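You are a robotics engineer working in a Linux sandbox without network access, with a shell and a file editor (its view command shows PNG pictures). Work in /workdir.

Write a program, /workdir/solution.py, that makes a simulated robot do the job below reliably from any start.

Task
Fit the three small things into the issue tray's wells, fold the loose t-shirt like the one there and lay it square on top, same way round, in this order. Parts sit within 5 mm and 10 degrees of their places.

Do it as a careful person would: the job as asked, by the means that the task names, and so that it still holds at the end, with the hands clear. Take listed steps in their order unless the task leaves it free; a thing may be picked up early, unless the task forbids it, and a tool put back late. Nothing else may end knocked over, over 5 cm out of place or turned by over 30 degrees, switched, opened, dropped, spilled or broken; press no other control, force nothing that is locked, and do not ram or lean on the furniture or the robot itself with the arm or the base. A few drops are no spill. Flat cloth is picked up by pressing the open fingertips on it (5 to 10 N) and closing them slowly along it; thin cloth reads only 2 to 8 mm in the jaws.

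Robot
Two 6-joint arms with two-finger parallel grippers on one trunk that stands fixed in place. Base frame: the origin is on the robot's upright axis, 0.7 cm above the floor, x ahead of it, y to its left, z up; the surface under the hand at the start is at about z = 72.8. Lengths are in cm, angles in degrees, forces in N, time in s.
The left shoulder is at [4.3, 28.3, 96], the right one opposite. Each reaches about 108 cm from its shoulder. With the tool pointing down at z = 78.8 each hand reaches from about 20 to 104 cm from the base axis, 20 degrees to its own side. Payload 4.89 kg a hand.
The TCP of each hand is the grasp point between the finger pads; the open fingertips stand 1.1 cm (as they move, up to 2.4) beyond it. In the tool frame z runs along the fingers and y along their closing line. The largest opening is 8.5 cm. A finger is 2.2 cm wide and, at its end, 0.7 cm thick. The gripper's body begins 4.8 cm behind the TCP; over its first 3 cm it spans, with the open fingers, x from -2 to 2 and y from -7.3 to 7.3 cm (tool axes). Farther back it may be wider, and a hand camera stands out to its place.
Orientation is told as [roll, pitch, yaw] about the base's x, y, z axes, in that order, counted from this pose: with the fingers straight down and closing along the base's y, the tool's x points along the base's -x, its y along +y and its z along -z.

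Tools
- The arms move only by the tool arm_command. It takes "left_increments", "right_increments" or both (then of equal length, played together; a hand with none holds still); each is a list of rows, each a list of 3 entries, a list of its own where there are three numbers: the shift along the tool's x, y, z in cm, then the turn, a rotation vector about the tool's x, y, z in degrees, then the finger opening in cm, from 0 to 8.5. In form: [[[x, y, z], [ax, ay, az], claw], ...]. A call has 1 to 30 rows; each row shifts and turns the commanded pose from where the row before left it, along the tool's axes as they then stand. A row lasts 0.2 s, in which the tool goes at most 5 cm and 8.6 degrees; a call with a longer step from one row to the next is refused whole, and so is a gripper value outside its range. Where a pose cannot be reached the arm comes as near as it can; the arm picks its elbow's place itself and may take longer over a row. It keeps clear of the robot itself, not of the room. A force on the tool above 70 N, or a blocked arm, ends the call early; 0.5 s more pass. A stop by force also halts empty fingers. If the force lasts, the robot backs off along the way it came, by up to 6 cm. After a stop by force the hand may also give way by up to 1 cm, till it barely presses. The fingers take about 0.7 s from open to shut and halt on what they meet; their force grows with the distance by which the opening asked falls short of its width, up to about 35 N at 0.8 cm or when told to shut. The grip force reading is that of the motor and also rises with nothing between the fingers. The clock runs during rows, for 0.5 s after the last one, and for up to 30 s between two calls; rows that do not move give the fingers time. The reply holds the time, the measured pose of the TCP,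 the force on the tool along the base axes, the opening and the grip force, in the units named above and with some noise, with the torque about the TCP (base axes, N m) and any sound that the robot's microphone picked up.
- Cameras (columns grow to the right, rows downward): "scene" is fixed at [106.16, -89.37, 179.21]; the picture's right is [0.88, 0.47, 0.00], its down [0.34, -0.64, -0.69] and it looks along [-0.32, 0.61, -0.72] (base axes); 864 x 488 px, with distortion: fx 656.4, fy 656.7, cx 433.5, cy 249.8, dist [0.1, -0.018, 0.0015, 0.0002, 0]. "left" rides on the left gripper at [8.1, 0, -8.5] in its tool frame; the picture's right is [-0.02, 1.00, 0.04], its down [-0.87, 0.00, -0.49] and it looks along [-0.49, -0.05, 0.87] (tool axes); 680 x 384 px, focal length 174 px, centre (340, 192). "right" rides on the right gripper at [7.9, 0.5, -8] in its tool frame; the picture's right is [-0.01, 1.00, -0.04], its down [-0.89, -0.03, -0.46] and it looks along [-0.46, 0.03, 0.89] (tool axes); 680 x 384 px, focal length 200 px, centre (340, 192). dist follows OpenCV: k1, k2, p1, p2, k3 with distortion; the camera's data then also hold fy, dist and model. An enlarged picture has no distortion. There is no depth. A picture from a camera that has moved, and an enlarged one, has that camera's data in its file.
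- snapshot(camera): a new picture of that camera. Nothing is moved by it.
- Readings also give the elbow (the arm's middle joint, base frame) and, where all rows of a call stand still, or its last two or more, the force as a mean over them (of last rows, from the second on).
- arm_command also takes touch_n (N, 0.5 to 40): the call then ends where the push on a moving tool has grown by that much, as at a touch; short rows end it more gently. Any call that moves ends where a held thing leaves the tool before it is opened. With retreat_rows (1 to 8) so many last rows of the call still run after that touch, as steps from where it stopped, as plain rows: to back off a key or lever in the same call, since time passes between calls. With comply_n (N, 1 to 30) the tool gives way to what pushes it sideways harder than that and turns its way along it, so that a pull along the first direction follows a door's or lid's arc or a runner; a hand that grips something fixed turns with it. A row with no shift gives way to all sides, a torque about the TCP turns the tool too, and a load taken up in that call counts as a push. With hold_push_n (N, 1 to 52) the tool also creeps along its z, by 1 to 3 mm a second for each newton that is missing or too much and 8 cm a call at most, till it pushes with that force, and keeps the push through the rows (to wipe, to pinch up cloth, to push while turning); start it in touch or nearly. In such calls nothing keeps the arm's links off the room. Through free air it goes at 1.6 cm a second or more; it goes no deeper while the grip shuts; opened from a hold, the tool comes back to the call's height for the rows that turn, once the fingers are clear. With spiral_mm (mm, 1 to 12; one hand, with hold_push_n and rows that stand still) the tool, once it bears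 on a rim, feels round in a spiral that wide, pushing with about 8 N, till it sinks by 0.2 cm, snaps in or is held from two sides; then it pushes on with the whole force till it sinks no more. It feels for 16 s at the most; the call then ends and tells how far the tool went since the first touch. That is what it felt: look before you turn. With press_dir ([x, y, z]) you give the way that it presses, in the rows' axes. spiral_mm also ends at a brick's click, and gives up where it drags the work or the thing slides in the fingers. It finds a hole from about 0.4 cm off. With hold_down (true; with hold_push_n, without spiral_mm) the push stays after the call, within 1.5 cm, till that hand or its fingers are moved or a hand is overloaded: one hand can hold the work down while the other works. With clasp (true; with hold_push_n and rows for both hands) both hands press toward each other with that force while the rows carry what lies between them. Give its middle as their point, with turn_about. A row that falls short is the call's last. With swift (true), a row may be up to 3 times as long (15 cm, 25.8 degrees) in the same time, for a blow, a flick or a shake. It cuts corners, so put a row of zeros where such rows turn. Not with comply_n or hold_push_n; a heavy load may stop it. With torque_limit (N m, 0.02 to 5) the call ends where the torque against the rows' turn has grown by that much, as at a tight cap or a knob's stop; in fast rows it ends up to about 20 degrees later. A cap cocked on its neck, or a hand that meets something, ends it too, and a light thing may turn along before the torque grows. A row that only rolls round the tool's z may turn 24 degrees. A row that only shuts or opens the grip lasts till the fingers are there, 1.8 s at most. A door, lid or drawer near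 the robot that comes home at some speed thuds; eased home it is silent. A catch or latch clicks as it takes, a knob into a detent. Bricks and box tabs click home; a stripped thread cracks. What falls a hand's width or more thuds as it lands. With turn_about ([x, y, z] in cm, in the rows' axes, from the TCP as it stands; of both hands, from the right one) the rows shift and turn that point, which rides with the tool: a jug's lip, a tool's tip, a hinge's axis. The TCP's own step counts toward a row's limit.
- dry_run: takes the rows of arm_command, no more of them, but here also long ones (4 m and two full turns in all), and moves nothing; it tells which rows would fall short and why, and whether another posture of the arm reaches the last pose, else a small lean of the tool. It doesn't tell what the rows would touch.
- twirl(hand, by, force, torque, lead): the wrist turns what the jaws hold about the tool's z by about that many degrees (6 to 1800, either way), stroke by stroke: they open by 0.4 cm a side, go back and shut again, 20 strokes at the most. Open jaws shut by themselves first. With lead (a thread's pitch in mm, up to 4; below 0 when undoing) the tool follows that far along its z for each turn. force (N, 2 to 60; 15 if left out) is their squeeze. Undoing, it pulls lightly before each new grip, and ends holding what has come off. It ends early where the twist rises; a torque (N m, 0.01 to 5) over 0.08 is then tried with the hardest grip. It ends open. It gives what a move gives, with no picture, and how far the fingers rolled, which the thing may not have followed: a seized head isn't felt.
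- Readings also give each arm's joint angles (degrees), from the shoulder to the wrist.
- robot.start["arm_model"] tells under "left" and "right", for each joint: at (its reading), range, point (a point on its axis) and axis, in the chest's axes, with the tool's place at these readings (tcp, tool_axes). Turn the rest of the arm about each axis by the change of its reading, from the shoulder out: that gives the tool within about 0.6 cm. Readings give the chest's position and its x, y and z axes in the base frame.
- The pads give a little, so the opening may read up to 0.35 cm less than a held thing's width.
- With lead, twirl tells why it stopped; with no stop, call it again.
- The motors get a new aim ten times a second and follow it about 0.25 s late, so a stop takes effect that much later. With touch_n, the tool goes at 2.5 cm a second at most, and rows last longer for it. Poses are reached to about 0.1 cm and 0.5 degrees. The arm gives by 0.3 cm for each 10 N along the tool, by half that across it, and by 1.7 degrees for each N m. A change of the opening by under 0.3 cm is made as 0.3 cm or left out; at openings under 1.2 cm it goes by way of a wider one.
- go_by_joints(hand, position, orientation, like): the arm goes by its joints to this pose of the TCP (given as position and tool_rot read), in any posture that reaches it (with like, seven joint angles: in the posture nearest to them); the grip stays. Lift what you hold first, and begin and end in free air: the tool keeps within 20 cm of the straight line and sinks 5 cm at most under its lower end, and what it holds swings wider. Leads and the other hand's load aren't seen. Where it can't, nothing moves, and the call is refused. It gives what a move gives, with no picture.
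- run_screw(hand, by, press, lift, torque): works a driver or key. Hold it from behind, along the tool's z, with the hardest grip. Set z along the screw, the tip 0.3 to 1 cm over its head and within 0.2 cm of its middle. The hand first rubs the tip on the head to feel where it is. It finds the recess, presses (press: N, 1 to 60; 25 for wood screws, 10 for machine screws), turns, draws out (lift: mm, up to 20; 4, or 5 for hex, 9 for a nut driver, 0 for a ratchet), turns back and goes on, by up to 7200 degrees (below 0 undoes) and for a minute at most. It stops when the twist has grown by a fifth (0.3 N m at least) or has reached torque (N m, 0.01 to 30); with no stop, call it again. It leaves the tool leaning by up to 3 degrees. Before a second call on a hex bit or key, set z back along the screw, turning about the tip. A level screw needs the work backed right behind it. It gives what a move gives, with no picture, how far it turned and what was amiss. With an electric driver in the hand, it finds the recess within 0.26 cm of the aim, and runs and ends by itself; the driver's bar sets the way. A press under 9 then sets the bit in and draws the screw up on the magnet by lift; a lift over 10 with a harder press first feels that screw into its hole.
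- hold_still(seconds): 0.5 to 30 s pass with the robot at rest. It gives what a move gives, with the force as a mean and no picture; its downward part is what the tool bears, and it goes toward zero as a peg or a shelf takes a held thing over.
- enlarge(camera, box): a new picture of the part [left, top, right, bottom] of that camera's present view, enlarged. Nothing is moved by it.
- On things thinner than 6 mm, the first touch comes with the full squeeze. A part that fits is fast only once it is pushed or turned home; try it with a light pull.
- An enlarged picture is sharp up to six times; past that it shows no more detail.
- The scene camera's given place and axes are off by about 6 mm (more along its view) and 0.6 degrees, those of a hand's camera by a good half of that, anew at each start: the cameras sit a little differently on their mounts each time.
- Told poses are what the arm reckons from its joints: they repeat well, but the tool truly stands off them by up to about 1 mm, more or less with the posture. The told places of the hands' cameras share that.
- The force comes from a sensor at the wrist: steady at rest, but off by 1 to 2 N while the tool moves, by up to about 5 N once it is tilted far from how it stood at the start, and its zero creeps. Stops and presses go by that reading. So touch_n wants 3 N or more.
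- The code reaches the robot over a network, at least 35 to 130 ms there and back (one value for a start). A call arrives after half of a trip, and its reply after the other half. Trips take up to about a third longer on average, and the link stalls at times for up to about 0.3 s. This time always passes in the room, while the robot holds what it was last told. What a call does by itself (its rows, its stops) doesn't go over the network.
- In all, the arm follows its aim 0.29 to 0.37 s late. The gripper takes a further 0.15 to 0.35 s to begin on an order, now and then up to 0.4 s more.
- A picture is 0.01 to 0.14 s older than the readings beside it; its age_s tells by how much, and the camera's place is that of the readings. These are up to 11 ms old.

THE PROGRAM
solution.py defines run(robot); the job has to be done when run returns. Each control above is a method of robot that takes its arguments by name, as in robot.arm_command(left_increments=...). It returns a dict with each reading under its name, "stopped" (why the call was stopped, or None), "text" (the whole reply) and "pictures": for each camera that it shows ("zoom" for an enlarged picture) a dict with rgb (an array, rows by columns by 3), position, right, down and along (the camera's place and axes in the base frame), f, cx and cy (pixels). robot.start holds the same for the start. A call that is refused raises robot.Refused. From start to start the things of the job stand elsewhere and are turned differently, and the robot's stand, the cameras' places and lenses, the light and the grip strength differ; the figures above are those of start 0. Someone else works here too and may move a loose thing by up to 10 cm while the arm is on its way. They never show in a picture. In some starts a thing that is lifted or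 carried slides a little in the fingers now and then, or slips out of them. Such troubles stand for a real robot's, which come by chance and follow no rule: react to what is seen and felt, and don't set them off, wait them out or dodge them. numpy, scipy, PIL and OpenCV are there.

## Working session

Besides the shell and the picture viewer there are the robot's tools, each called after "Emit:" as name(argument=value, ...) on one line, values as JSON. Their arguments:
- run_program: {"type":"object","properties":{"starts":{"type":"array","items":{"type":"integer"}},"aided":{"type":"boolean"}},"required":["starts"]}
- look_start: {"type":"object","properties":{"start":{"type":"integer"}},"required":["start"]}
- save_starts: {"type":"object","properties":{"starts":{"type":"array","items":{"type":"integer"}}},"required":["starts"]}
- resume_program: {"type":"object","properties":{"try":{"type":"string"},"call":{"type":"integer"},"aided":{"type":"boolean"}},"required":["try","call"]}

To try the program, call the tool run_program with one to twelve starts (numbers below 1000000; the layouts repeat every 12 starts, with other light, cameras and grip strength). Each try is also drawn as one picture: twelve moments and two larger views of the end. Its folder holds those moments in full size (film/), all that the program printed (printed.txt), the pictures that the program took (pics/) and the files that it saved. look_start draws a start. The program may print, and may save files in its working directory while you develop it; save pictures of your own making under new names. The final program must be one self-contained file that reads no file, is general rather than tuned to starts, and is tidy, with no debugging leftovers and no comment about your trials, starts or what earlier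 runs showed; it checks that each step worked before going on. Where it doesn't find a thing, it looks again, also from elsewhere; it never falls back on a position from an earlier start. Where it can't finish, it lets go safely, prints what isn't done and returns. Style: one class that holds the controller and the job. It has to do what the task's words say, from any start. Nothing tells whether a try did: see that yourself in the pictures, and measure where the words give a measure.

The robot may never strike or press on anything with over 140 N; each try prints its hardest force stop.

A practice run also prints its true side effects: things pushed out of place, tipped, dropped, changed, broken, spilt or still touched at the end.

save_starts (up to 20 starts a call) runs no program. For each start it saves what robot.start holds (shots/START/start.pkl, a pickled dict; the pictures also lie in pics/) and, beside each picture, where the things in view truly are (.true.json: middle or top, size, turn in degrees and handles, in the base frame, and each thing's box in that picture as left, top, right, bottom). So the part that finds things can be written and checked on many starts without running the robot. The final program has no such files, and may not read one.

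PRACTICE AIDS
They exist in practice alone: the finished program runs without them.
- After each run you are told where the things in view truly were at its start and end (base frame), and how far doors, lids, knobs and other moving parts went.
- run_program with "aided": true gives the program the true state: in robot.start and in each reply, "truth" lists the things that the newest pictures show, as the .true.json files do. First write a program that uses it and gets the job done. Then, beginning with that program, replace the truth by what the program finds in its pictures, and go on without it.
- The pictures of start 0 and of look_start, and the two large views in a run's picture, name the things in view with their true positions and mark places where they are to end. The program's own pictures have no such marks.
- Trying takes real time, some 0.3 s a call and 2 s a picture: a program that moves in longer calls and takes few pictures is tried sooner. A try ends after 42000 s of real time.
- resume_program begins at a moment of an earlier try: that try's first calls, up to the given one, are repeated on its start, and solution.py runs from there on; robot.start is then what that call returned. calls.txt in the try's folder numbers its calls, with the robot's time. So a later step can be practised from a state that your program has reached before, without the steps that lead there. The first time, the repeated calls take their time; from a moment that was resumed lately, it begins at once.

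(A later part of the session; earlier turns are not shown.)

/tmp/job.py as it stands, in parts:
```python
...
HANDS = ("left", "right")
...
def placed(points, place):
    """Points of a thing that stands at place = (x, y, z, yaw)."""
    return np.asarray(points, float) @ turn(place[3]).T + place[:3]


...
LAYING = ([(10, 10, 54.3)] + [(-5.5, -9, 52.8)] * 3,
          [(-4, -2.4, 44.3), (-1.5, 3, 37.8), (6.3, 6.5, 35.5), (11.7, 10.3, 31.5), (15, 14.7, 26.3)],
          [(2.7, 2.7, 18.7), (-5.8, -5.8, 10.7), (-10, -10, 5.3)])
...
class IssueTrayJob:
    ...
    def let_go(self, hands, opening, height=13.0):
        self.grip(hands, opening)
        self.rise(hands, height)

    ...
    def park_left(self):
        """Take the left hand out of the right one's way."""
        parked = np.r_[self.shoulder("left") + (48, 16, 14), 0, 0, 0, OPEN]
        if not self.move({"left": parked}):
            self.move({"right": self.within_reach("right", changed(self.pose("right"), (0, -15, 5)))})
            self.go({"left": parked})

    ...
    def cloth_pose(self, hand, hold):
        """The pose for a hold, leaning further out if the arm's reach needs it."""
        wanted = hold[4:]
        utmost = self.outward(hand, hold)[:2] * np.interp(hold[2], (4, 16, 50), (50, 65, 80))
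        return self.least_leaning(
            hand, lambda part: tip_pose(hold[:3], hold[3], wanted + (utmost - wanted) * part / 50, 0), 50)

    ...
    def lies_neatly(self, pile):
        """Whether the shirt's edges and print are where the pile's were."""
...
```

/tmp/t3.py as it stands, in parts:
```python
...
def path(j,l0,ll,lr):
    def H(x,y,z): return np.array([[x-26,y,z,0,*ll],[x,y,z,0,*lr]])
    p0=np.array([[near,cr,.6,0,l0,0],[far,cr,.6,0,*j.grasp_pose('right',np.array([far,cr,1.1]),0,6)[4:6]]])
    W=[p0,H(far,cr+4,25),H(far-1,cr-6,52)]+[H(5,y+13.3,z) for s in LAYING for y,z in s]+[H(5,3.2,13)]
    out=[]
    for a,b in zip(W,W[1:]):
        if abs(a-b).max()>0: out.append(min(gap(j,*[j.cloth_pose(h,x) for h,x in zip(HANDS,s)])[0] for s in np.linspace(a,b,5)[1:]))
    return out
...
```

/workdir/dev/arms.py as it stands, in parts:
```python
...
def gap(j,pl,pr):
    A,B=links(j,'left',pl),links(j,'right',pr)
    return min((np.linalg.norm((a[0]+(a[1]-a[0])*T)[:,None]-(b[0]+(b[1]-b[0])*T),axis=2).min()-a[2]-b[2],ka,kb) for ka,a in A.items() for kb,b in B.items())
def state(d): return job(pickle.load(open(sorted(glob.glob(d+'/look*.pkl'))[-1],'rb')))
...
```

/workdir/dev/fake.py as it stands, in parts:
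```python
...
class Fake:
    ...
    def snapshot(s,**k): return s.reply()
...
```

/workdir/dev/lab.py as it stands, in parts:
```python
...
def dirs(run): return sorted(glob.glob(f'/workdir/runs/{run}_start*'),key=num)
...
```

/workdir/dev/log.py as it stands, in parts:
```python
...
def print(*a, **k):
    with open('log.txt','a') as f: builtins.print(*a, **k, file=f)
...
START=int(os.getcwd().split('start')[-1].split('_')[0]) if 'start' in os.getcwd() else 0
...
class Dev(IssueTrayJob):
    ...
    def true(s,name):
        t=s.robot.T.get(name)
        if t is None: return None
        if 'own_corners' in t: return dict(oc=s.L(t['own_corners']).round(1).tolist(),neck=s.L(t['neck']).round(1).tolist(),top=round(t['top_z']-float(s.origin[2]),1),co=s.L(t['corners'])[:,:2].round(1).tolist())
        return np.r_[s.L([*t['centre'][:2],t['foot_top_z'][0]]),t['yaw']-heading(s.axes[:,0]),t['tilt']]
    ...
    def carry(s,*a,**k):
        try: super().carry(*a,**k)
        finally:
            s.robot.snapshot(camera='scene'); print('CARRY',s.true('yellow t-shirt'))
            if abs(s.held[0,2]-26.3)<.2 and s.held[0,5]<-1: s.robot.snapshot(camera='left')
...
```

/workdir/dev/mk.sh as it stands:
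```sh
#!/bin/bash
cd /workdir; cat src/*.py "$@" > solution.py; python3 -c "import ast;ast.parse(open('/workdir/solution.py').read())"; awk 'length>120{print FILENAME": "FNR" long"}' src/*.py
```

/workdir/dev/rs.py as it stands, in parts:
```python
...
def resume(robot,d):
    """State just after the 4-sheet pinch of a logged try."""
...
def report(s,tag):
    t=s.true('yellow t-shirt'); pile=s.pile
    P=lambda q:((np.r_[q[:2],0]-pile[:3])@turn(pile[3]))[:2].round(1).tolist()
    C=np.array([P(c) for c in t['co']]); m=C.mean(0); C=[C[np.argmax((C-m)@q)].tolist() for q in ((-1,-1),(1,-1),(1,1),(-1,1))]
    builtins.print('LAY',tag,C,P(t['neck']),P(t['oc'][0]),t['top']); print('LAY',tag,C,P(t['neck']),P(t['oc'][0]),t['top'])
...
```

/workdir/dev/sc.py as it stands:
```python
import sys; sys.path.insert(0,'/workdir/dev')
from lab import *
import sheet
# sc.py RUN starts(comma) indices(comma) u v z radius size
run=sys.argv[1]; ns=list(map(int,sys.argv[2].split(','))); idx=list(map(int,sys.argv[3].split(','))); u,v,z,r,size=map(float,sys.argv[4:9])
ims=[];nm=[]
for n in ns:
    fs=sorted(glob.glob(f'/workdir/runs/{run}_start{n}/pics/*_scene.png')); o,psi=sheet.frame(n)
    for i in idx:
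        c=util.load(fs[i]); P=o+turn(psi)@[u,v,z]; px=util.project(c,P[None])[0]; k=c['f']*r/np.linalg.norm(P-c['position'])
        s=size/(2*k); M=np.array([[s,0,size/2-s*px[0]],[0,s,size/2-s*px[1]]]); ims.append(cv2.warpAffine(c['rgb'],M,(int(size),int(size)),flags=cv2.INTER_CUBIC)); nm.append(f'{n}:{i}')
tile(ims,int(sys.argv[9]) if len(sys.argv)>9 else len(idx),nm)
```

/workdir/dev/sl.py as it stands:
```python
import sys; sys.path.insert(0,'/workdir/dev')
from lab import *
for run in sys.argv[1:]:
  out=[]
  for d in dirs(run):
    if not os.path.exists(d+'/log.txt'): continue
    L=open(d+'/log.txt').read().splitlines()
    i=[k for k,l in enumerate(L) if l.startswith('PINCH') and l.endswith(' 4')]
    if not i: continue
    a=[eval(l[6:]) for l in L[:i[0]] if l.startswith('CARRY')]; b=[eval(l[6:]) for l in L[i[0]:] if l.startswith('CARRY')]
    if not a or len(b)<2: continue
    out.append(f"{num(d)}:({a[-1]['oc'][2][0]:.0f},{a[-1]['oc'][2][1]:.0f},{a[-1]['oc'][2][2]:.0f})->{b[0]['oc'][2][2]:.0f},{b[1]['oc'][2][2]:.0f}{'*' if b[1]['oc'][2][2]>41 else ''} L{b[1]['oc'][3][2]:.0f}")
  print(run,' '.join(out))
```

View /workdir/pics/o1.png

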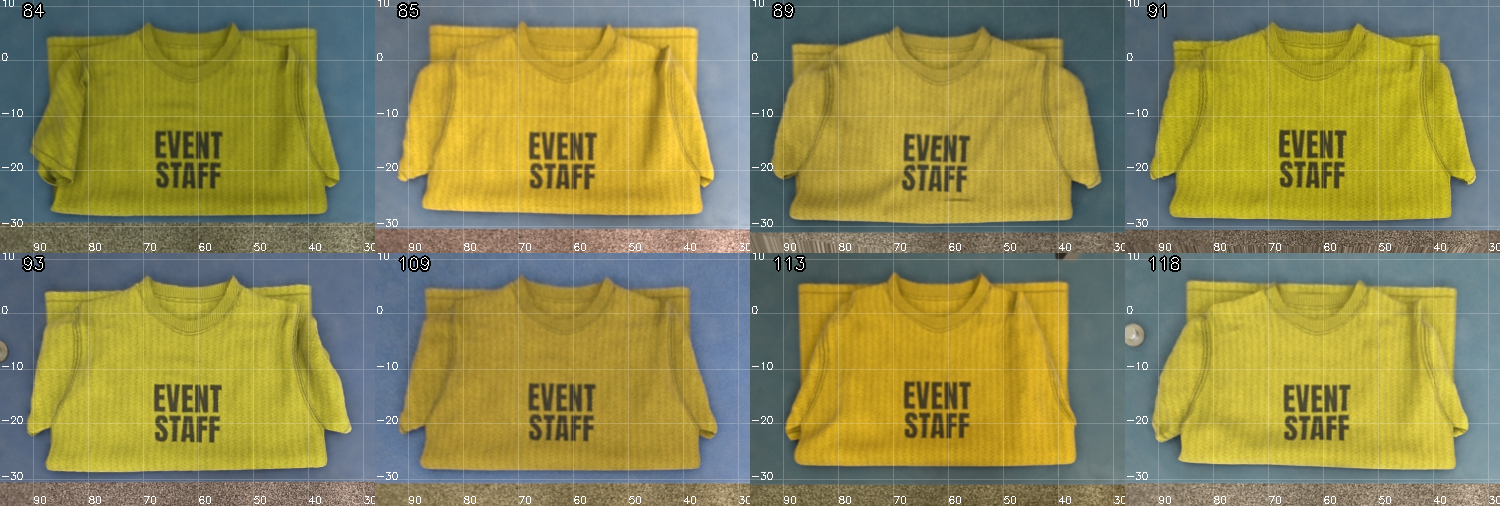

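View /workdir/pics/o.png

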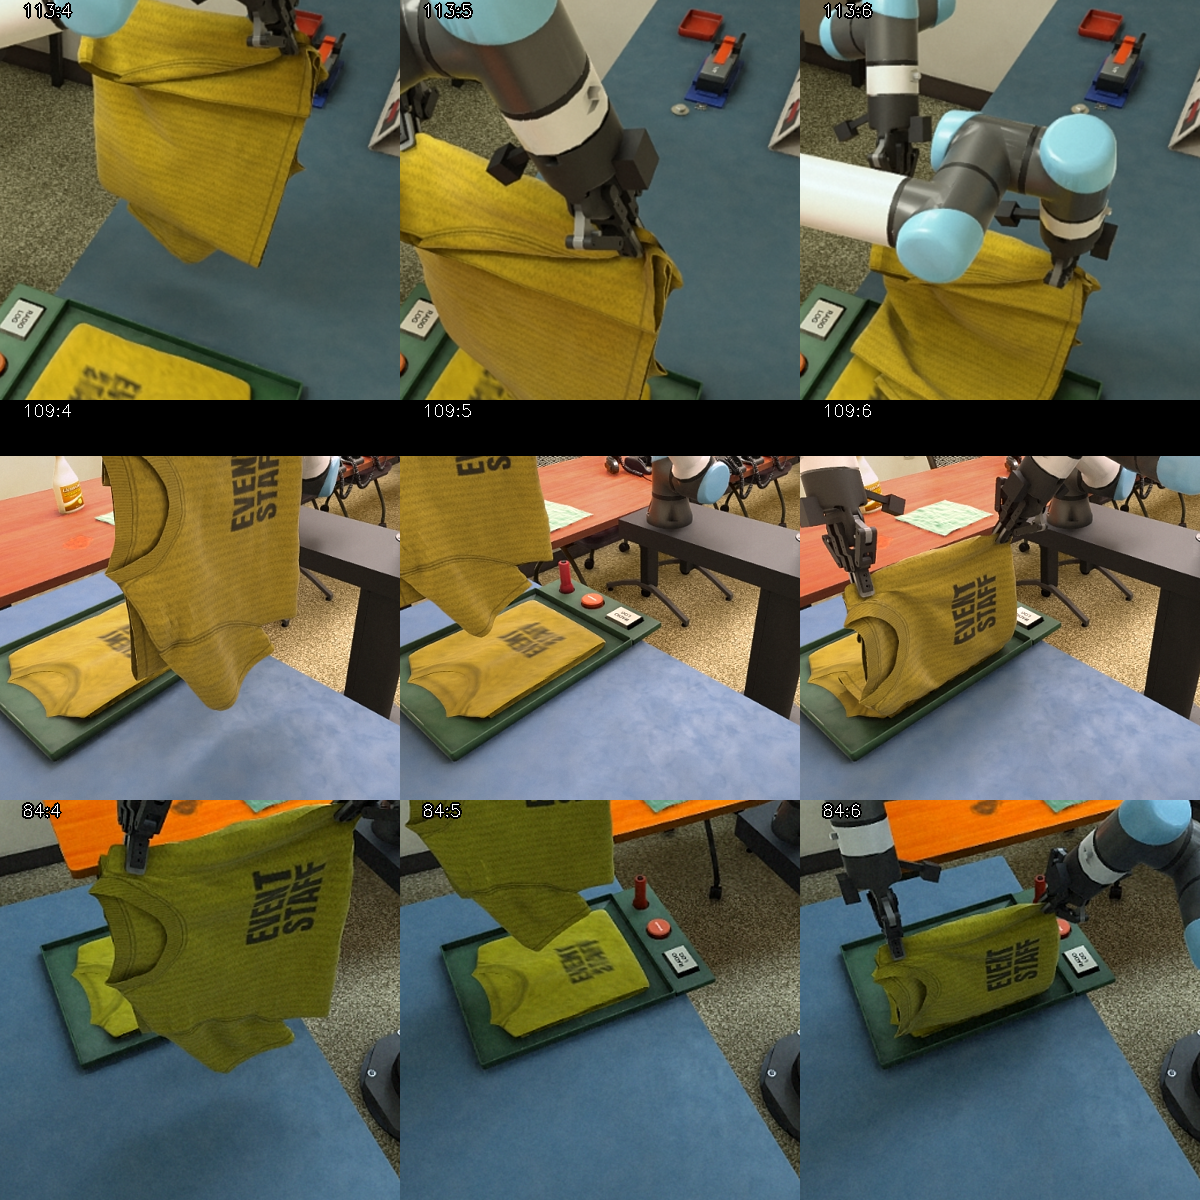

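```bash
cd /workdir; python3 dev/sl.py 023 020 021 022 019 018; grep -n "CARRY\|PINCH\|rub" runs/023_start113/log.txt | cut -c1-330; grep "CARRY" runs/023_start109/log.txt | cut -c1-230; cat dev/lab.py
```

```text
023 84:(-15,41,0)->33,35 L8 85:(-12,44,1)->32,34 L8 89:(-11,42,0)->33,35 L8 91:(-12,44,1)->33,35 L8 93:(-10,41,0)->33,35 L8 108:(-12,42,0)->33,35 L10 109:(-13,47,1)->50,52* L8 111:(-11,44,0)->33,35 L8 113:(-17,43,1)->48,49* L7 114:(-12,43,0)->33,34 L8 115:(-16,42,1)->32,34 L8 118:(-14,42,0)->47,48* L8
020 108:(-12,44,0)->33,36 L9 109:(-12,45,0)->33,36 L8 110:(-12,44,0)->33,36 L8 111:(-12,44,0)->33,36 L9 112:(-14,45,1)->32,35 L9 113:(-11,43,0)->33,36 L8 114:(-16,42,0)->33,35 L7 115:(-13,43,2)->32,35 L8 116:(-12,45,0)->33,36 L8 117:(-12,42,0)->33,36 L8 118:(-12,44,0)->33,36 L8 119:(-10,43,0)->33,35 L8
021 
022 
019 108:(-15,38,0)->41,44* L9 109:(-12,43,0)->33,35 L8 110:(-13,42,0)->33,36 L9 111:(-13,45,0)->50,53* L9 112:(-15,43,0)->32,35 L8 113:(-11,44,0)->33,36 L8 115:(-15,37,1)->32,35 L9 116:(-12,45,0)->32,36 L9 117:(-12,43,0)->33,36 L8 118:(-12,44,0)->50,52* L9 119:(-11,43,1)->33,35 L8
018 96:(-13,44,0)->33,36 L8 97:(-14,44,1)->33,35 L8 98:(-16,39,0)->33,36 L8 99:(-14,44,0)->32,35 L9 100:(-14,42,0)->47,50* L8 101:(-16,44,0)->33,35 L8 102:(-15,44,0)->33,36 L8 103:(-13,45,0)->33,36 L8 104:(-13,39,0)->33,36 L8 105:(-14,45,0)->33,36 L8 106:(-14,44,0)->33,36 L8 107:(-12,43,1)->32,35 L9
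65:PINCH [11.41 68.96  0.3 ] [-2.82 33.73  0.3 ] -22.0 {'left': 0.0, 'right': 0.0} {'left': 3.1, 'right': 4.5} 2
68:#81 [369s t=125.2] straighten>pinch>pinch>rub n=8 | l [10.6, 69.3, 3.2, -22.1, 24.9, -10.4] F[-2.1, -3.5, 2.1] w1.17 | r [-2.7, 33.9, 2.8, -22.2, 0.4, 0.2] F[0.5, 1.1, 1.4] w0.97 STOP stopped in row 7 (left hand): the held thing left the tool; the commanded pose is now the measured one
69:#82 [451s t=127.3] straighten>pinch>pinch>rub n=4 | l [10.7, 69.3, 3.1, -22.0, 25.0, -10.5] F[-1.1, -1.2, 2.9] w3.12 | r [-2.7, 33.9, 2.5, -22.2, 0.7, -0.2] F[-0.6, -0.4, 2.9] w4.51
73:#86 [868s t=140.3] straighten>pinch>pinch>rub n=8 | l [10.4, 65.0, 3.3, -22.0, 27.1, -10.8] F[-1.1, -3.6, 3.9] w0.29 | r [0.1, 37.0, 2.8, -21.7, -0.0, -0.1] F[0.5, 0.3, 3.7] w0.4
75:CARRY {'oc': [[16.7, 85.4, 0.3], [15.5, 36.1, 0.3], [-13.9, 45.2, 6.7], [-16.9, 74.1, 6.9]], 'neck': [-15.0, 62.0, 24.1], 'top': 27.7, 'co': [[15.5, 36.1], [16.7, 85.4], [-18.7, 88.7], [-22.2, 37.2]]}
77:CARRY {'oc': [[4.6, 87.6, 0.3], [4.8, 38.2, 0.3], [-29.9, 49.2, 4.9], [-33.1, 74.9, 4.6]], 'neck': [-35.4, 62.1, 20.3], 'top': 24.0, 'co': [[-35.9, 38.2], [4.8, 38.2], [4.6, 87.6], [-35.3, 89.5]]}
79:CARRY {'oc': [[5.0, 87.6, 0.3], [5.6, 38.3, 0.3], [-16.6, 43.1, 0.6], [-16.6, 74.4, 0.6]], 'neck': [4.8, 62.1, 1.1], 'top': 3.5, 'co': [[-26.9, 37.3], [5.6, 38.3], [5.0, 87.6], [-27.4, 86.8]]}
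96:PINCH [-24.8  49.    0.6] [ 1.17 49.    0.6 ] 0 {'left': 24.0, 'right': 0.0} {'left': 6.0, 'right': 6.6} 4
99:#111 [1443s t=188.0] fold_onto_pile>pinch>pinch>rub n=10 | l [-25.1, 48.9, 3.1, -0.1, 24.6, -0.4] F[1.4, -2.7, 10.8] w0.79 | r [1.3, 49.0, 2.8, -0.2, 1.2, 0.4] F[-0.8, -1.1, 10.3] w0.68
101:CARRY {'oc': [[2.9, 40.0, 15.0], [4.6, 40.8, 44.3], [-17.9, 42.4, 47.5], [-8.4, 45.9, 6.1]], 'neck': [3.4, 42.9, 41.6], 'top': 55.1, 'co': [[-26.5, 35.3], [4.6, 40.8], [3.5, 45.2], [-28.7, 46.8]]}
103:CARRY {'oc': [[9.2, 3.4, 16.3], [9.6, 1.8, 45.9], [-12.4, 6.0, 49.4], [-1.3, 10.8, 7.4]], 'neck': [9.2, 4.7, 43.0], 'top': 56.7, 'co': [[-21.6, -0.1], [9.6, 1.8], [11.7, 5.4], [-21.3, 13.7]]}
105:CARRY {'oc': [[7.4, 12.8, 2.7], [9.5, 27.6, 18.2], [-12.2, 27.7, 22.4], [-2.6, 10.1, 3.0]], 'neck': [8.8, 29.8, 16.0], 'top': 29.8, 'co': [[-24.6, 18.9], [7.4, 12.8], [10.3, 32.2], [-23.4, 31.3]]}
107:CARRY {'oc': [[7.4, 12.8, 2.6], [9.3, 7.7, 2.6], [-12.3, 5.8, 3.4], [-2.6, 10.0, 2.7]], 'neck': [8.7, 14.6, 3.8], 'top': 8.7, 'co': [[-21.2, -0.4], [9.4, 2.6], [6.5, 29.7], [-23.9, 26.1]]}
CARRY {'oc': [[17.1, 85.3, 0.2], [15.9, 36.6, 0.2], [-19.3, 48.1, 10.1], [-16.0, 79.2, 11.4]], 'neck': [-15.5, 61.8, 22.2], 'top': 27.1, 'co': [[-21.7, 35.5], [15.9, 36.6], [17.1, 85.3], [-23.0, 89.5]]}
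CARRY {'oc': [[3.1, 87.4, 0.2], [3.9, 38.9, 0.2], [-35.6, 48.1, 7.5], [-33.7, 80.4, 9.0]], 'neck': [-35.8, 61.7, 18.8], 'top': 23.3, 'co': [[-36.6, 34.3], [3.9, 38.9], [3.1, 87.4], [-40.3, 89.8]]}
CARRY {'oc': [[4.2, 87.0, 0.2], [4.6, 38.7, 0.2], [-13.4, 46.7, 0.6], [-11.0, 79.4, 0.5]], 'neck': [4.3, 61.6, 0.8], 'top': 3.4, 'co': [[-28.0, 37.4], [4.6, 38.7], [4.2, 87.0], [-27.9, 87.0]]}
CARRY {'oc': [[3.3, 40.5, 15.0], [4.0, 41.7, 45.1], [-14.4, 42.8, 50.2], [-5.9, 46.2, 6.6]], 'neck': [3.8, 43.1, 42.7], 'top': 54.7, 'co': [[-27.0, 35.6], [6.6, 43.0], [6.6, 43.0], [-27.0, 47.9]]}
CARRY {'oc': [[8.3, 6.0, 15.9], [9.2, 3.2, 46.0], [-8.8, 5.8, 51.7], [-1.1, 10.7, 8.0]], 'neck': [9.2, 4.9, 43.7], 'top': 56.0, 'co': [[-21.6, 0.2], [11.8, 5.1], [11.8, 5.1], [-21.5, 13.3]]}
CARRY {'oc': [[7.8, 13.5, 2.5], [8.3, 28.2, 18.9], [-8.7, 27.4, 24.8], [-0.8, 9.2, 2.8]], 'neck': [8.8, 30.8, 17.3], 'top': 29.2, 'co': [[-23.2, 17.0], [7.8, 13.5], [11.7, 30.9], [-23.8, 29.6]]}
CARRY {'oc': [[7.8, 13.5, 2.5], [7.2, 6.9, 2.5], [-6.5, 12.5, 4.3], [-0.8, 9.1, 2.5]], 'neck': [8.9, 12.5, 3.5], 'top': 8.4, 'co': [[-21.9, 0.7], [8.5, 2.9], [8.4, 26.6], [-22.9, 26.2]]}
import sys,glob,re,pickle,os
sys.path.insert(0,'/workdir/dev')
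import numpy as np, cv2
from PIL import Image
from sheet import tile,num
import util
np.set_printoptions(precision=2,suppress=True,linewidth=200)
src=''.join(open(f).read() for f in sorted(glob.glob('/workdir/src/*.py')))
open('/tmp/job.py','w').write(src); sys.path.insert(0,'/tmp')
from job import *
def dirs(run): return sorted(glob.glob(f'/workdir/runs/{run}_start*'),key=num)
def looks(d):
    out=[]
    for f,g in zip(sorted(glob.glob(d+'/look*.pkl')),sorted(glob.glob(d+'/pics/*_zoom.png'))):
        p=pickle.load(open(f,'rb')); p['n']=f[-7:-4]; p['rgb']=np.array(Image.open(g).convert('RGB')); out.append(p)
    return out
def job(p):
    j=IssueTrayJob.__new__(IssueTrayJob); vars(j).update(p['state']); return j
def fit(im,w,h):
    k=min(w/im.shape[1],h/im.shape[0]); return cv2.resize(im,None,fx=k,fy=k,interpolation=cv2.INTER_AREA)
def top(p,mid,half,s,g=5):
    G=level_grid(np.array(mid,float),half,1/s)[::-1,::-1]; im=sample(p,p['rgb'],G); o=im.copy()
    for u in np.arange(-100,200,g):
        r=int(round((mid[0]+half[0]-u)*s)); c=int(round((mid[1]+half[1]-u)*s)); cv2.line(o,(0,r),(9999,r),(255,255,255)); cv2.line(o,(c,0),(c,9999),(255,255,255))
    im=cv2.addWeighted(im,.8,o,.2,0)
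    for u in np.arange(-100,200,g):
        r=int(round((mid[0]+half[0]-u)*s)); c=int(round((mid[1]+half[1]-u)*s)); cv2.putText(im,str(u),(1,r),0,.33,(255,255,255)); cv2.putText(im,str(u),(c,im.shape[0]-3),0,.33,(255,255,255))
    return im
```

```bash
cd /workdir; python3 dev/sc.py 023 113,109,89,91 0,1,2,3 -15 55 10 38 380
```

```text
(no output)
```

View /workdir/pics/o.png

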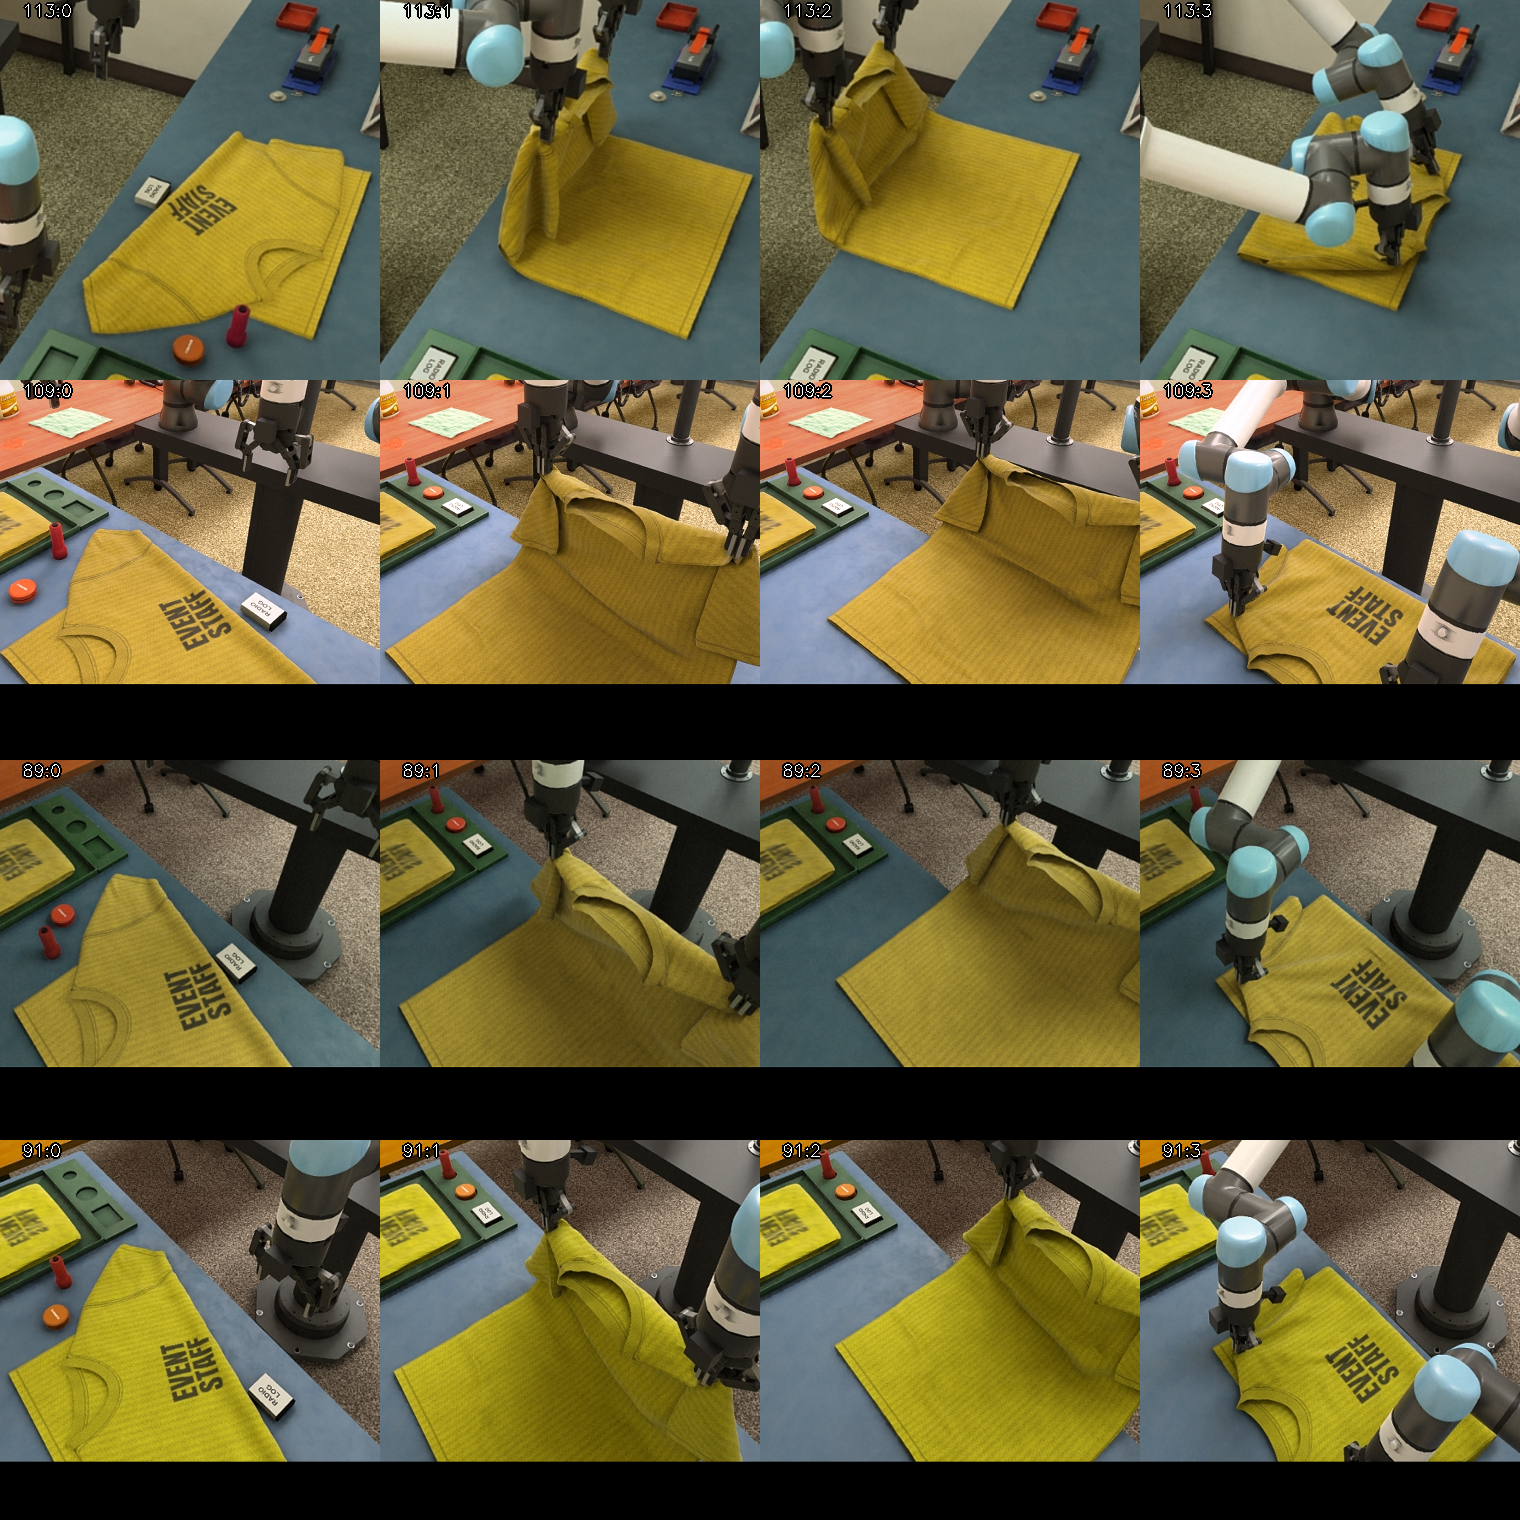

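```bash
cd /workdir; cat dev/fake2.py; cat dev/arms.py; cat src/f_run.py src/c_tray.py src/d_small.py
```

```text
"""Kinematic stand-in: runs solution.py's cloth part with stubbed sightings, checks row limits and code paths."""
import numpy as np, sys, os, glob, pickle
sys.path.insert(0,'/workdir/dev')
from fake import Fake, Rot, D
import arms
GAPS=[]
class F(Fake):
    def __init__(s,n,readings):
        super().__init__(n); s.shut={'left':.4,'right':.4}; s.readings=list(readings)
    def reply(s):
        r=super().reply()
        for h,(p,R) in s.P.items():
            r[h+'_grip_width']=max(s.w[h],s.shut[h]); y=np.degrees(np.arctan2(-R[0,1],R[1,1]))
            r[h+'_joint angles']=[0,0,0,0,0,0,y*(1 if h=='left' else -1)]
        r['stopped']=None; return r
    def arm_command(s,**k):
        if k.get('hold_push_n') and s.readings: s.shut=dict(zip(('left','right'),s.readings.pop(0)))
        elif k.get('touch_n'): s.shut['right']=.4
        keys=[x for x in k if x.endswith('_increments')]; assert len(k[keys[0]])<=30
        for i in range(len(k[keys[0]])):
            r=super().arm_command(**{x:k[x][i:i+1] for x in keys})
            JJ.reply=r; g=arms.gap(JJ,JJ.pose('left'),JJ.pose('right')); GAPS.append((round(float(g[0]),1),*g[1:],JJ.pose('left')[:3].round().tolist()))
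        return r
n=int(sys.argv[1]); readings=eval(sys.argv[2]) if len(sys.argv)>2 else [(.65,.4),(3,3),(.1,.4),(3,3),(.35,.4),(.35,.4),(.65,.65)]
st=pickle.load(open(sorted(glob.glob(f'/workdir/runs/018_start{96+n%12}/look*.pkl'))[-1],'rb'))['state']; JJ=arms.job(dict(state=st))
d=f'/tmp/fake/x_start{n}'; os.makedirs(d,exist_ok=True); os.chdir(d); open('log.txt','w')
g={}; exec(compile(open('/workdir/solution.py').read(),'/workdir/solution.py','exec'),g); J=g['IssueTrayJob']; A=np.array
OK=[False,True]
def survey(s): s.origin,s.axes=st['origin'],st['axes']; s.park_left()
J.survey=survey; J.seat=lambda s,name:True
def stub(name,f):
    old=getattr(J,name)
    def new(s,*a,**k):
        try: old(s,*a,**k)
        except RuntimeError: pass
        return f(s)
    setattr(J,name,new)
stub('find_shirt',lambda s:(A([11,49,0,-22.]),A([17,61,0,0.])))
stub('find_doubled_shirt',lambda s:(A([6.1,62,0,0.]),-28.5,OK.pop(0)))
stub('find_tray',lambda s:None); stub('find_pile',lambda s:s.tray.copy())
f=F(n,readings); g['run'](f); print(n,'t',round(f.t,1)); print(min(GAPS)); os.system('grep -A14 CRASH log.txt | tail -8; grep Stopped log.txt')
import sys; sys.path.insert(0,'/workdir/dev')
from lab import *
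def links(j,h,pose):
    f=tool_axes(pose)[:,2]; S=j.shoulder(h); w3=pose[:3]-24.2*f; w=w3-S
    off=np.degrees(np.arcsin(13.4/np.hypot(*w[:2])))*SIDE[h]; a,c,_=turn(heading(w)+off).T; inn=-c*SIDE[h]
    l=np.cross(f,c); l/=np.linalg.norm(l); w2=w3-10*l; w1=w2-12.7*inn
    r,z=(w2-S)@a,(w2-S)[2]; d=min(np.hypot(r,z),81.69); ang=np.arctan2(z,r)+np.arccos((42.5**2+d*d-39.2**2)/(2*42.5*d))
    e=S+42.5*(np.cos(ang)*a+np.sin(ang)*UP); X=tool_axes(pose)[:,0]
    return dict(upper=(S+13.8*inn,e+13.8*inn,5.5),elbow=(e-1*inn,e+15*inn,6),fore=(e+.7*inn,w1,4),w1=(w1-2*inn,w2,4),w2=(w2-2*l,w3,4),w3=(w3-2*f,pose[:3]-8*f,4),cam=(pose[:3]-9*f,pose[:3]-9*f+8*X,2))
T=np.linspace(0,1,16)[:,None]
def gap(j,pl,pr):
    A,B=links(j,'left',pl),links(j,'right',pr)
    return min((np.linalg.norm((a[0]+(a[1]-a[0])*T)[:,None]-(b[0]+(b[1]-b[0])*T),axis=2).min()-a[2]-b[2],ka,kb) for ka,a in A.items() for kb,b in B.items())
def state(d): return job(pickle.load(open(sorted(glob.glob(d+'/look*.pkl'))[-1],'rb')))
if __name__=='__main__':
    ok={}
    for d in dirs('015')+dirs('017')+dirs('018'):
        j=state(d); last=None
        for l in open(d+'/log.txt'):
            m=re.findall(r'\| [lr] (\[[^\]]*\])',l)
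            if len(m)==2:
                g=gap(j,*[np.array(eval(x)) for x in m])
                if 'row 1: the arm would meet' in l or 'near the other' in l: last=g
                elif 'meet' not in l: ok.setdefault(g[1:],[]).append(round(g[0],1))
        if last: print(d[-12:],round(last[0],1),last[1:])
    for k,v in ok.items(): print(k,np.sort(v)[:6])
    # ------------------------------------------------------------------ the job

    def put_shirt_down(self):
        """Lower the shirt and let go of it, if it is still held."""
        if self.held is not None:
            holds = {hand: np.r_[self.pose(hand)[:2], 8, hold[3:]] for hand, hold in zip(HANDS, self.held)}
            self.held = None
            self.move({hand: self.cloth_pose(hand, holds[hand]) for hand in HANDS}, speed=12.0)
            self.let_go(HANDS, 4)

    def check_wells(self):
        """See that what was seated still is, which leaves the right hand clear over the tray."""
        for name, thing in THINGS.items():
            if name in self.done and not self.is_seated(thing, self.inspect(thing, self.well(thing))):
                self.done.remove(name)

    def work(self):
        self.survey()
        self.done = [name for name in THINGS if self.seat(name)]
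        if len(self.done) == len(THINGS) and self.stack_shirt():
            self.done.append("t-shirt")

    def run(self):
        for part in (self.work, self.put_shirt_down, self.park_left, self.return_tray, self.check_wells):
            try:
                part()
            except (RuntimeError, self.robot.Refused) as trouble:
                print("Stopped:", trouble)
        undone = [f"the {name} is not in its well" for name in THINGS if name not in self.done]
        if "t-shirt" not in self.done:
            undone.append("the t-shirt is not folded neatly onto the pile")
        if self.tray_home is not None and self.tray_miss(self.tray_home) > 3:
            undone.append("the tray is not back in its place")
        print("Not done: " + "; ".join(undone) if undone else "The job is done.")


def run(robot):
    IssueTrayJob(robot).run()
    # ------------------------------------------------------------------ the tray

    def find_pile(self, spot, search, yaws):
        """The tray's place as the folded shirt in it tells, or None."""
        picture = self.look(spot + (4, 0, 0), np.add(search, 18), 48)
        step = 0.2 if max(search) < 10 else 0.4
        place, score = match_outline(picture, yellowness(picture), PILE, spot, search, yaws, step)
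        return place if score > 0.4 else None

    def survey(self):
        """Find the tray, set the table frame on it and learn how the right camera sits."""
        self.rise(HANDS, 8)
        self.park_left()
        for y in (-44, -20, -64, -44):
            rough = self.find_pile(np.array([85.0, y, 73.3]), (16, 20), np.arange(-36, 37, 1.5))
            if rough is None:
                continue
            deck = placed((-21.5, 0, DECK), rough)
            views = ((32, 0, 0), (27, -70, 0), (22, 0, 25), (24, 0, -20), (27, 70, 0))
            pictures = [self.look(deck, (7, 17), distance, rough[3] + yaw, (lean, 0)) for distance, yaw, lean in views]
            fitted = self.fit(pictures, paleness, WELLS, rough, (5, 5), rough[3] + np.arange(-5, 6), 0.35, True)
            if fitted is not None:
                self.origin, self.axes, self.camera_error = fitted[:3], turn(fitted[3]), fitted[4:]
                return
        raise RuntimeError("the tray was not found")

    def find_tray(self):
        """Bring the tray's place up to date."""
        guess = self.tray
        for distance in (40, 46, 52):
            picture = self.look(placed((-12, 0, DECK), guess), (23, 21), distance)
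            place = self.fit([picture], greenness, TRAY, guess, (3, 3), guess[3] + np.arange(-6, 7), 0.47)
            if place is not None:
                self.tray = place * (1, 1, 0, 1)
                return
            pile = self.find_pile(self.tray[:3], (14, 14), self.tray[3] + np.arange(-24, 25))
            guess = self.tray if pile is None else pile
        raise RuntimeError("the tray was not found again")

    def tray_miss(self, goal):
        """How far the wells are from where they would be with the tray at the goal."""
        return np.linalg.norm(placed(WELLS[:, :3], goal) - placed(WELLS[:, :3], self.tray), axis=1).max()

    def slide_tray(self, *route):
        """Slide the tray by its rim through these places, and see where it has come to."""
        def hold(place, opening=0):
            return tip_pose(placed(RIM_HOLD, place), place[3], (0, 0), opening)

        self.go({"right": changed(hold(self.tray, 2.6), 12 * UP)})
        if self.lower("right", hold(self.tray, 2.6)) < 0.5:
            self.grip(["right"], 0)
            if 0.2 < self.width("right") < 0.6:
                poses = [hold(place) - hold(self.tray) + self.pose("right") for place in route]
                self.move(*({"right": pose} for pose in poses), speed=6.0)
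                self.tray = route[-1] + np.r_[(self.pose("right") - poses[-1])[:2], 0, 0]
        self.let_go(["right"], 2.2)
        self.find_tray()

    def draw_tray(self):
        """Draw the tray to where both hands reach all of the pile."""
        self.tray_home = self.tray
        for _ in range(3):
            self.slide_tray(TRAY_DRAWN)
            if self.tray_miss(TRAY_DRAWN) < 3:
                return
        raise RuntimeError("the tray could not be drawn nearer")

    def return_tray(self):
        """Slide the tray back to where it stood. It turns only while it slides, so each try takes a run."""
        if self.tray_home is None:
            return
        aim = self.tray_home + TRAY_LAG
        for tolerance in (0.25, 0.25, 0.3, 0.4):
            if self.tray_miss(self.tray_home) < tolerance:
                return
            self.slide_tray(aim + (TRAY_DRAWN - aim) / 2, aim)
            if self.tray_miss(self.tray_home) < 1.5:
                aim = aim + 0.8 * (self.tray_home - self.tray)

    # ------------------------------------------------------------------ the small things

    def inspect(self, thing, guess):
        """The place of a thing near the guess, from two close views, or None."""
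        top = thing["outline"][0, 2]
        for _ in range(2):
            facing = heading(self.outward("right", guess))
            pictures = [self.look(guess[:3] + top * UP, (7, 7), 26 - top, facing, lean * turn(facing)[:2, 1])
                        for lean in (12, -12)]
            place = self.fit(pictures, thing["shade"], thing["outline"], guess, (3, 3), thing["yaws"], 0.55)
            if place is None or not -0.8 < place[2] < 3.5:
                return None
            if np.linalg.norm(place[:2] - guess[:2]) < 2:
                return place
            guess = place
        return None

    def still_at(self, thing, place):
        """Whether the camera, from where it is, sees the thing at its place."""
        picture = self.picture_of(place[:3] + thing["outline"][0, 2] * UP, (6, 6))
        seen, score = match_outline(picture, thing["shade"](picture), thing["outline"], place[:3], (2, 2),
                                    place[3:], 0.12)
        return score > 0.4 and np.linalg.norm(seen[:2] - place[:2]) < 0.7

    def find(self, name, last_seen, distance=40):
        """Search the table, beginning where the thing was last. Gives (how it lies, place) or None."""
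        for spot in last_seen + SEARCH_SPOTS:
            spot = np.r_[spot[:2], 0.0]
            picture = self.look(spot, (17, 22), distance, heading(self.outward("right", spot)) / 2)
            for thing in [THINGS[name]] + [FALLEN_TORCH] * (name == "torch"):
                image = thing["shade"](picture)
                matches = [match_outline(picture, image, thing["outline"], spot + height * UP, (15, 20),
                                         thing["yaws"], 0.2) for height in (0, 1.8)]
                place, score = max(matches, key=lambda match: match[1] - 0.05 * match[0][2])
                place = self.inspect(thing, place) if score > 0.6 else None
                if place is not None:
                    return thing, place
        return None

    def grasp_yaw(self, thing, place):
        """A yaw from which the fingers can close on the thing, clear of the tray's rim."""
        facing = heading(self.outward("right", place))
        if not thing["round"]:
            return facing + wrap(place[3] - facing, 180)

        def room(yaw):
            fingers = placed([(x, y * (thing["width"] / 2 + 2), 0) for x in (-1.1, 1.1) for y in (-1, 1)],
                             np.r_[place[:3], yaw])
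            return min(0.5, abs((abs(fingers[:, :2]) - TRAY_HALF).max(1).min()))

        return max(facing + np.array([0, 30, -30, 60, -60]), key=room)

    def grasp(self, thing, place, lean=0.0):
        """Close the right hand on a thing, unless it has been moved. True if it is between the fingers."""
        tip = settled(place)[:3] + thing["tips"] * UP
        pose = self.grasp_pose("right", tip, self.grasp_yaw(thing, place), thing["width"], lean)
        pose[6] = min(OPEN, thing["width"] + 2.4)
        self.go({"right": self.within_reach("right", changed(pose, 9 * UP))})
        if self.still_at(thing, place) and self.lower("right", pose) < 0.4:
            self.grip(["right"], thing["width"] - 1)
            if self.holds(thing):
                return True
        self.let_go(["right"], pose[6])
        return False

    def holds(self, thing):
        return abs(self.width("right") - thing["width"]) < 0.5

    def turn_torch(self, place):
        """Lay the fallen torch down again with its head away from the arm."""
        if self.grasp(FALLEN_TORCH, place):
            down = self.pose("right")
            spin = np.clip(wrap(heading(self.outward("right", place)) - place[3]), -100, 100)
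            turned = np.r_[down[:3], down[3] + spin, turn(spin)[:2, :2] @ down[4:6], down[6]]
            turned = self.within_reach("right", turned)
            if self.move({"right": changed(down, 4 * UP)}, {"right": changed(turned, 4 * UP)}):
                self.lower("right", turned)
            self.let_go(["right"], FALLEN_TORCH["width"] + 2)

    def well(self, thing):
        """The place where a thing belongs, with its lettering square to the tray."""
        return np.r_[placed((*thing["well"], WELL_FLOOR), self.tray), self.tray[3] - 90]

    def seating_pose(self, thing, place):
        """The pose that stands the thing, just grasped at this place, in its well."""
        picked, well = self.pose("right"), self.well(thing)
        foot = placed(FALLEN_FOOT * (thing is FALLEN_TORCH), settled(place))
        foot = (foot - picked[:3]) @ tool_axes(picked) * (1, 0, 1)
        if thing is FALLEN_TORCH:
            pose = np.r_[well[:3], 0, np.hypot(*picked[4:6]) - 93, 0, picked[6]]
        else:
            spin = wrap(well[3] - place[3], 180) * (thing is not THINGS["torch"])
            pose = np.r_[well[:2], max(WELL_FLOOR, DECK - thing["tips"]), picked[3] + spin,
                         turn(spin)[:2, :2] @ picked[4:6], picked[6]]
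        return changed(pose, 0.05 * UP - tool_axes(pose) @ foot)

    def bring_to_well(self, thing, place):
        """Lift the grasped thing, lower it into its well, feeling for that if need be, and let go."""
        picked, seated = self.pose("right"), self.seating_pose(thing, place)
        lifted = self.within_reach("right", changed(picked, (11 if thing is FALLEN_TORCH else 5) * UP))
        if self.move({"right": lifted}, {"right": changed(seated, 4.5 * UP)}, speed=16.0) and self.holds(thing):
            if self.lower("right", seated) > 0.5 and self.holds(thing):
                down = (-UP @ tool_axes(seated)).tolist()
                self.send(["right"], [[self.pose("right")]] * 2, hold_push_n=5.0, spiral_mm=5.0, press_dir=down)
        elif self.holds(thing):
            self.move({"right": lifted}, speed=16.0)
            self.lower("right", picked)
        self.let_go(["right"], thing["width"] + 1.4)

    def is_seated(self, thing, place):
        if place is None or thing is FALLEN_TORCH:
            return False
        miss = place - self.well(thing)
        return np.hypot(*miss[:2]) < 0.48 and miss[2] < 0.33 and (thing["round"] or abs(wrap(miss[3], 180)) < 8)

    def seat(self, name):
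        """Get a thing into its well, going after it if it is moved or slips. True if it sits there."""
        upright, last_seen = THINGS[name], []
        for _ in range(7):
            thing, place = self.find(name, last_seen) or self.find(name, [], 48) or (None, None)
            if thing is None:
                break
            last_seen = [place]
            if thing is FALLEN_TORCH and abs(wrap(place[3] - heading(self.outward("right", place)))) > 60:
                self.turn_torch(place)
            elif not self.is_seated(thing, place) and self.grasp(thing, place, 30.0 * (thing is FALLEN_TORCH)):
                self.bring_to_well(thing, place)
                last_seen = [self.pose("right"), place]
                thing, place = upright, self.inspect(upright, self.well(upright))
                if not self.is_seated(thing, place):
                    self.find_tray()
            if self.is_seated(thing, place):
                return True
        return False
```

```bash
cd /workdir; cat > /tmp/g.py <<'E'
import sys; sys.path.insert(0,'/workdir/dev')
from arms import *
for slack,y,z,L,R in [(5,0,50,(16,-30),(0,20)),(9,0,50,(16,-30),(0,20)),(9,-6,50,(16,-30),(0,20)),(9,4,48,(24,0),(0,20)),(12,0,50,(16,-30),(0,20)),(7,4,25,(24,0),(0,20)),(7,4,25,(16,-30),(0,20)),(7,4,25,(24,0),(0,0)),(3,2,10,(24,0),(0,0))]:
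    out=[]
    for d in dirs('020'):
        j=state(d); far=.5; span=26.5; crease=48.7
        H=np.c_[[(far-1-span+slack/2,crease+y,z),(far-1-slack/2,crease+y,z)],[0,0],[L,R]]
        P=[j.cloth_pose(h,x) for h,x in zip(HANDS,H)]
        out.append(round(float(gap(j,*P)[0]),1))
    print(slack,y,z,L,R,out)
E
python3 /tmp/g.py; for r in 019_start111 019_start118 019_start108 018_start100; do grep -n "rub n=10" runs/$r/log.txt | cut -c1-80; grep -c . runs/$r/calls.txt; done; grep "rub n=10" runs/023_start1{09,13,18}/log.txt | cut -c1-100; sed -n 105,110p runs/023_start109/calls.txt | cut -c1-200
```

```text
5 0 50 (16, -30) (0, 20) [10.0, 9.8, 10.4, 9.8, 9.7, 10.4, 9.8, 9.8, 10.3, 10.0, 9.8, 9.7]
9 0 50 (16, -30) (0, 20) [7.3, 7.1, 7.6, 7.1, 7.0, 7.6, 7.1, 7.1, 7.5, 7.3, 7.1, 7.0]
9 -6 50 (16, -30) (0, 20) [7.4, 7.1, 7.8, 7.1, 7.0, 7.8, 7.2, 7.0, 7.7, 7.4, 7.2, 6.7]
9 4 48 (24, 0) (0, 20) [5.7, 5.5, 6.0, 5.5, 5.4, 6.1, 5.5, 5.5, 6.0, 5.7, 5.5, 5.5]
12 0 50 (16, -30) (0, 20) [5.6, 5.5, 5.9, 5.4, 5.3, 5.9, 5.4, 5.4, 5.8, 5.6, 5.5, 5.4]
7 4 25 (24, 0) (0, 20) [9.6, 8.9, 10.2, 9.2, 8.9, 10.2, 9.4, 9.1, 10.2, 9.6, 9.4, 8.1]
7 4 25 (16, -30) (0, 20) [10.5, 9.9, 11.0, 10.1, 9.8, 11.0, 10.3, 10.0, 11.0, 10.5, 10.3, 9.1]
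7 4 25 (24, 0) (0, 0) [7.5, 6.9, 8.3, 6.8, 6.2, 8.7, 6.8, 6.7, 8.5, 7.6, 7.0, 5.6]
3 2 10 (24, 0) (0, 0) [11.8, 10.8, 13.4, 11.1, 10.4, 12.1, 11.1, 10.9, 12.4, 12.2, 11.2, 8.6]
94:#106 [914s t=193.4] fold_onto_pile>pinch>pinch>rub n=10 | l [-25.2, 48.1, 2.9
145
94:#106 [1029s t=187.0] fold_onto_pile>pinch>pinch>rub n=10 | l [-25.5, 48.2, 2.
145
130:#144 [1130s t=224.6] fold_onto_pile>pinch>pinch>rub n=10 | l [-22.1, 48.1, 2
183
103:#114 [1163s t=188.4] fold_onto_pile>pinch>pinch>rub n=10 | l [-24.6, 48.3, 2
138
runs/023_start109/log.txt:#106 [1401s t=182.5] fold_onto_pile>pinch>pinch>rub n=10 | l [-25.6, 49.0,
runs/023_start113/log.txt:#111 [1443s t=188.0] fold_onto_pile>pinch>pinch>rub n=10 | l [-25.1, 48.9,
runs/023_start118/log.txt:#106 [1496s t=191.1] fold_onto_pile>pinch>pinch>rub n=10 | l [-25.5, 48.0,
105 173.6 s arm_command
106 182.5 s arm_command
107 185.8 s arm_command
108 185.9 s snapshot
109 190.0 s arm_command
110 190.2 s snapshot
```

```bash
cd /workdir; cat > dev/r2.py <<'E'
def run(robot):
    s=resume(robot,f'023_start{START}'); span=s.far-s.near+.5
    def holds(x,a,b,z,place,slack=0): return np.c_[placed([(x-span+slack/2,a,z),(x-slack/2,b,z)],place),[place[3]]*2,[(16,-30),(0,20)]]
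    line=np.array([s.far,s.crease,0,0])
    s.held=holds(-1,-6,-6,52,line)
    def say(t):
        s.robot.snapshot(camera='scene'); builtins.print(t,round(s.true('yellow t-shirt')['oc'][2][2]-s.held[0,2],1),end='; ')
    s.carry(holds(-1,-6,-6,52,line,9),speed=20); say('slack')
    s.carry(*[holds(-1,y,y,52,line,9) for y in (-1.7,-6)*3],speed=22); say('wag slack')
    s.carry(*[holds(-1,y,y,52,line,0) for y in (-6,)+(-1.7,-6)*3],speed=22); say('wag taut')
    for stroke in LAYING: s.carry(*(holds(s.target,*step,s.pile) for step in stroke),speed=15)
    s.let_go(HANDS,4,9); s.park_left(); builtins.print(s.lies_neatly(s.pile)); report(s,'end')
E
dev/mk.sh dev/log.py dev/rs.py dev/r2.py
```

```text
(no output)
```

Emit:
resume_program(try="023_start118", call=107, aided=true)

```text
start 118: the program ran to its end; ended at 222 s after 15 calls; force stops 0; side effects: steward base was pushed out of place; staff pile was pushed out of place; picture: runs/027_start118/film.png
truly, at the start (base frame, cm): log book middle [67.1, 31.0, 73.8], turned -67.0 degrees; earpiece case middle [91.8, -23.4, 74.1], turned -97.0 degrees; torch middle [92.1, -15.6, 77.5], turned -111.0 degrees; yellow t-shirt middle [85.5, 12.1, 73.3], its own corners (two of the hem, then the upper outer ends) [[108.2, 38.7, 73.0], [105.2, -11.0, 73.0], [70.8, -23.7, 73.2], [102.0, 40.9, 73.2]], the middle of its top edge [98.3, 2.6, 73.5], 61% lying open; issue tray middle [86.4, -46.1, 74.0], turned -94.0 degrees; folded yellow t-shirt middle [91.0, -46.4, 74.2]
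truly, at the end (base frame, cm): log book middle [55.3, -21.3, 74.4], turned -92.0 degrees; earpiece case middle [54.8, -32.3, 74.7], turned -91.0 degrees; torch middle [54.4, -42.3, 78.1], turned -111.0 degrees; yellow t-shirt middle [78.8, -32.5, 76.8], its own corners (two of the hem, then the upper outer ends) [[95.2, -34.7, 75.4], [94.8, -36.2, 75.4], [82.2, -25.2, 76.6], [83.0, -35.7, 75.2]], the middle of its top edge [95.3, -32.0, 76.4], 24% lying open; folded yellow t-shirt middle [81.0, -32.4, 74.2]; issue tray middle [76.4, -32.2, 74.0], turned -93.0 degrees
slack -9.5; wag slack -19.8; wag taut -18.6; True
LAY end [[-12.9, -12.1], [18.8, -12.3], [18.9, 11.2], [-12.9, 10.6]] [18.5, 1.0] [18.5, -1.7] 7.6
```

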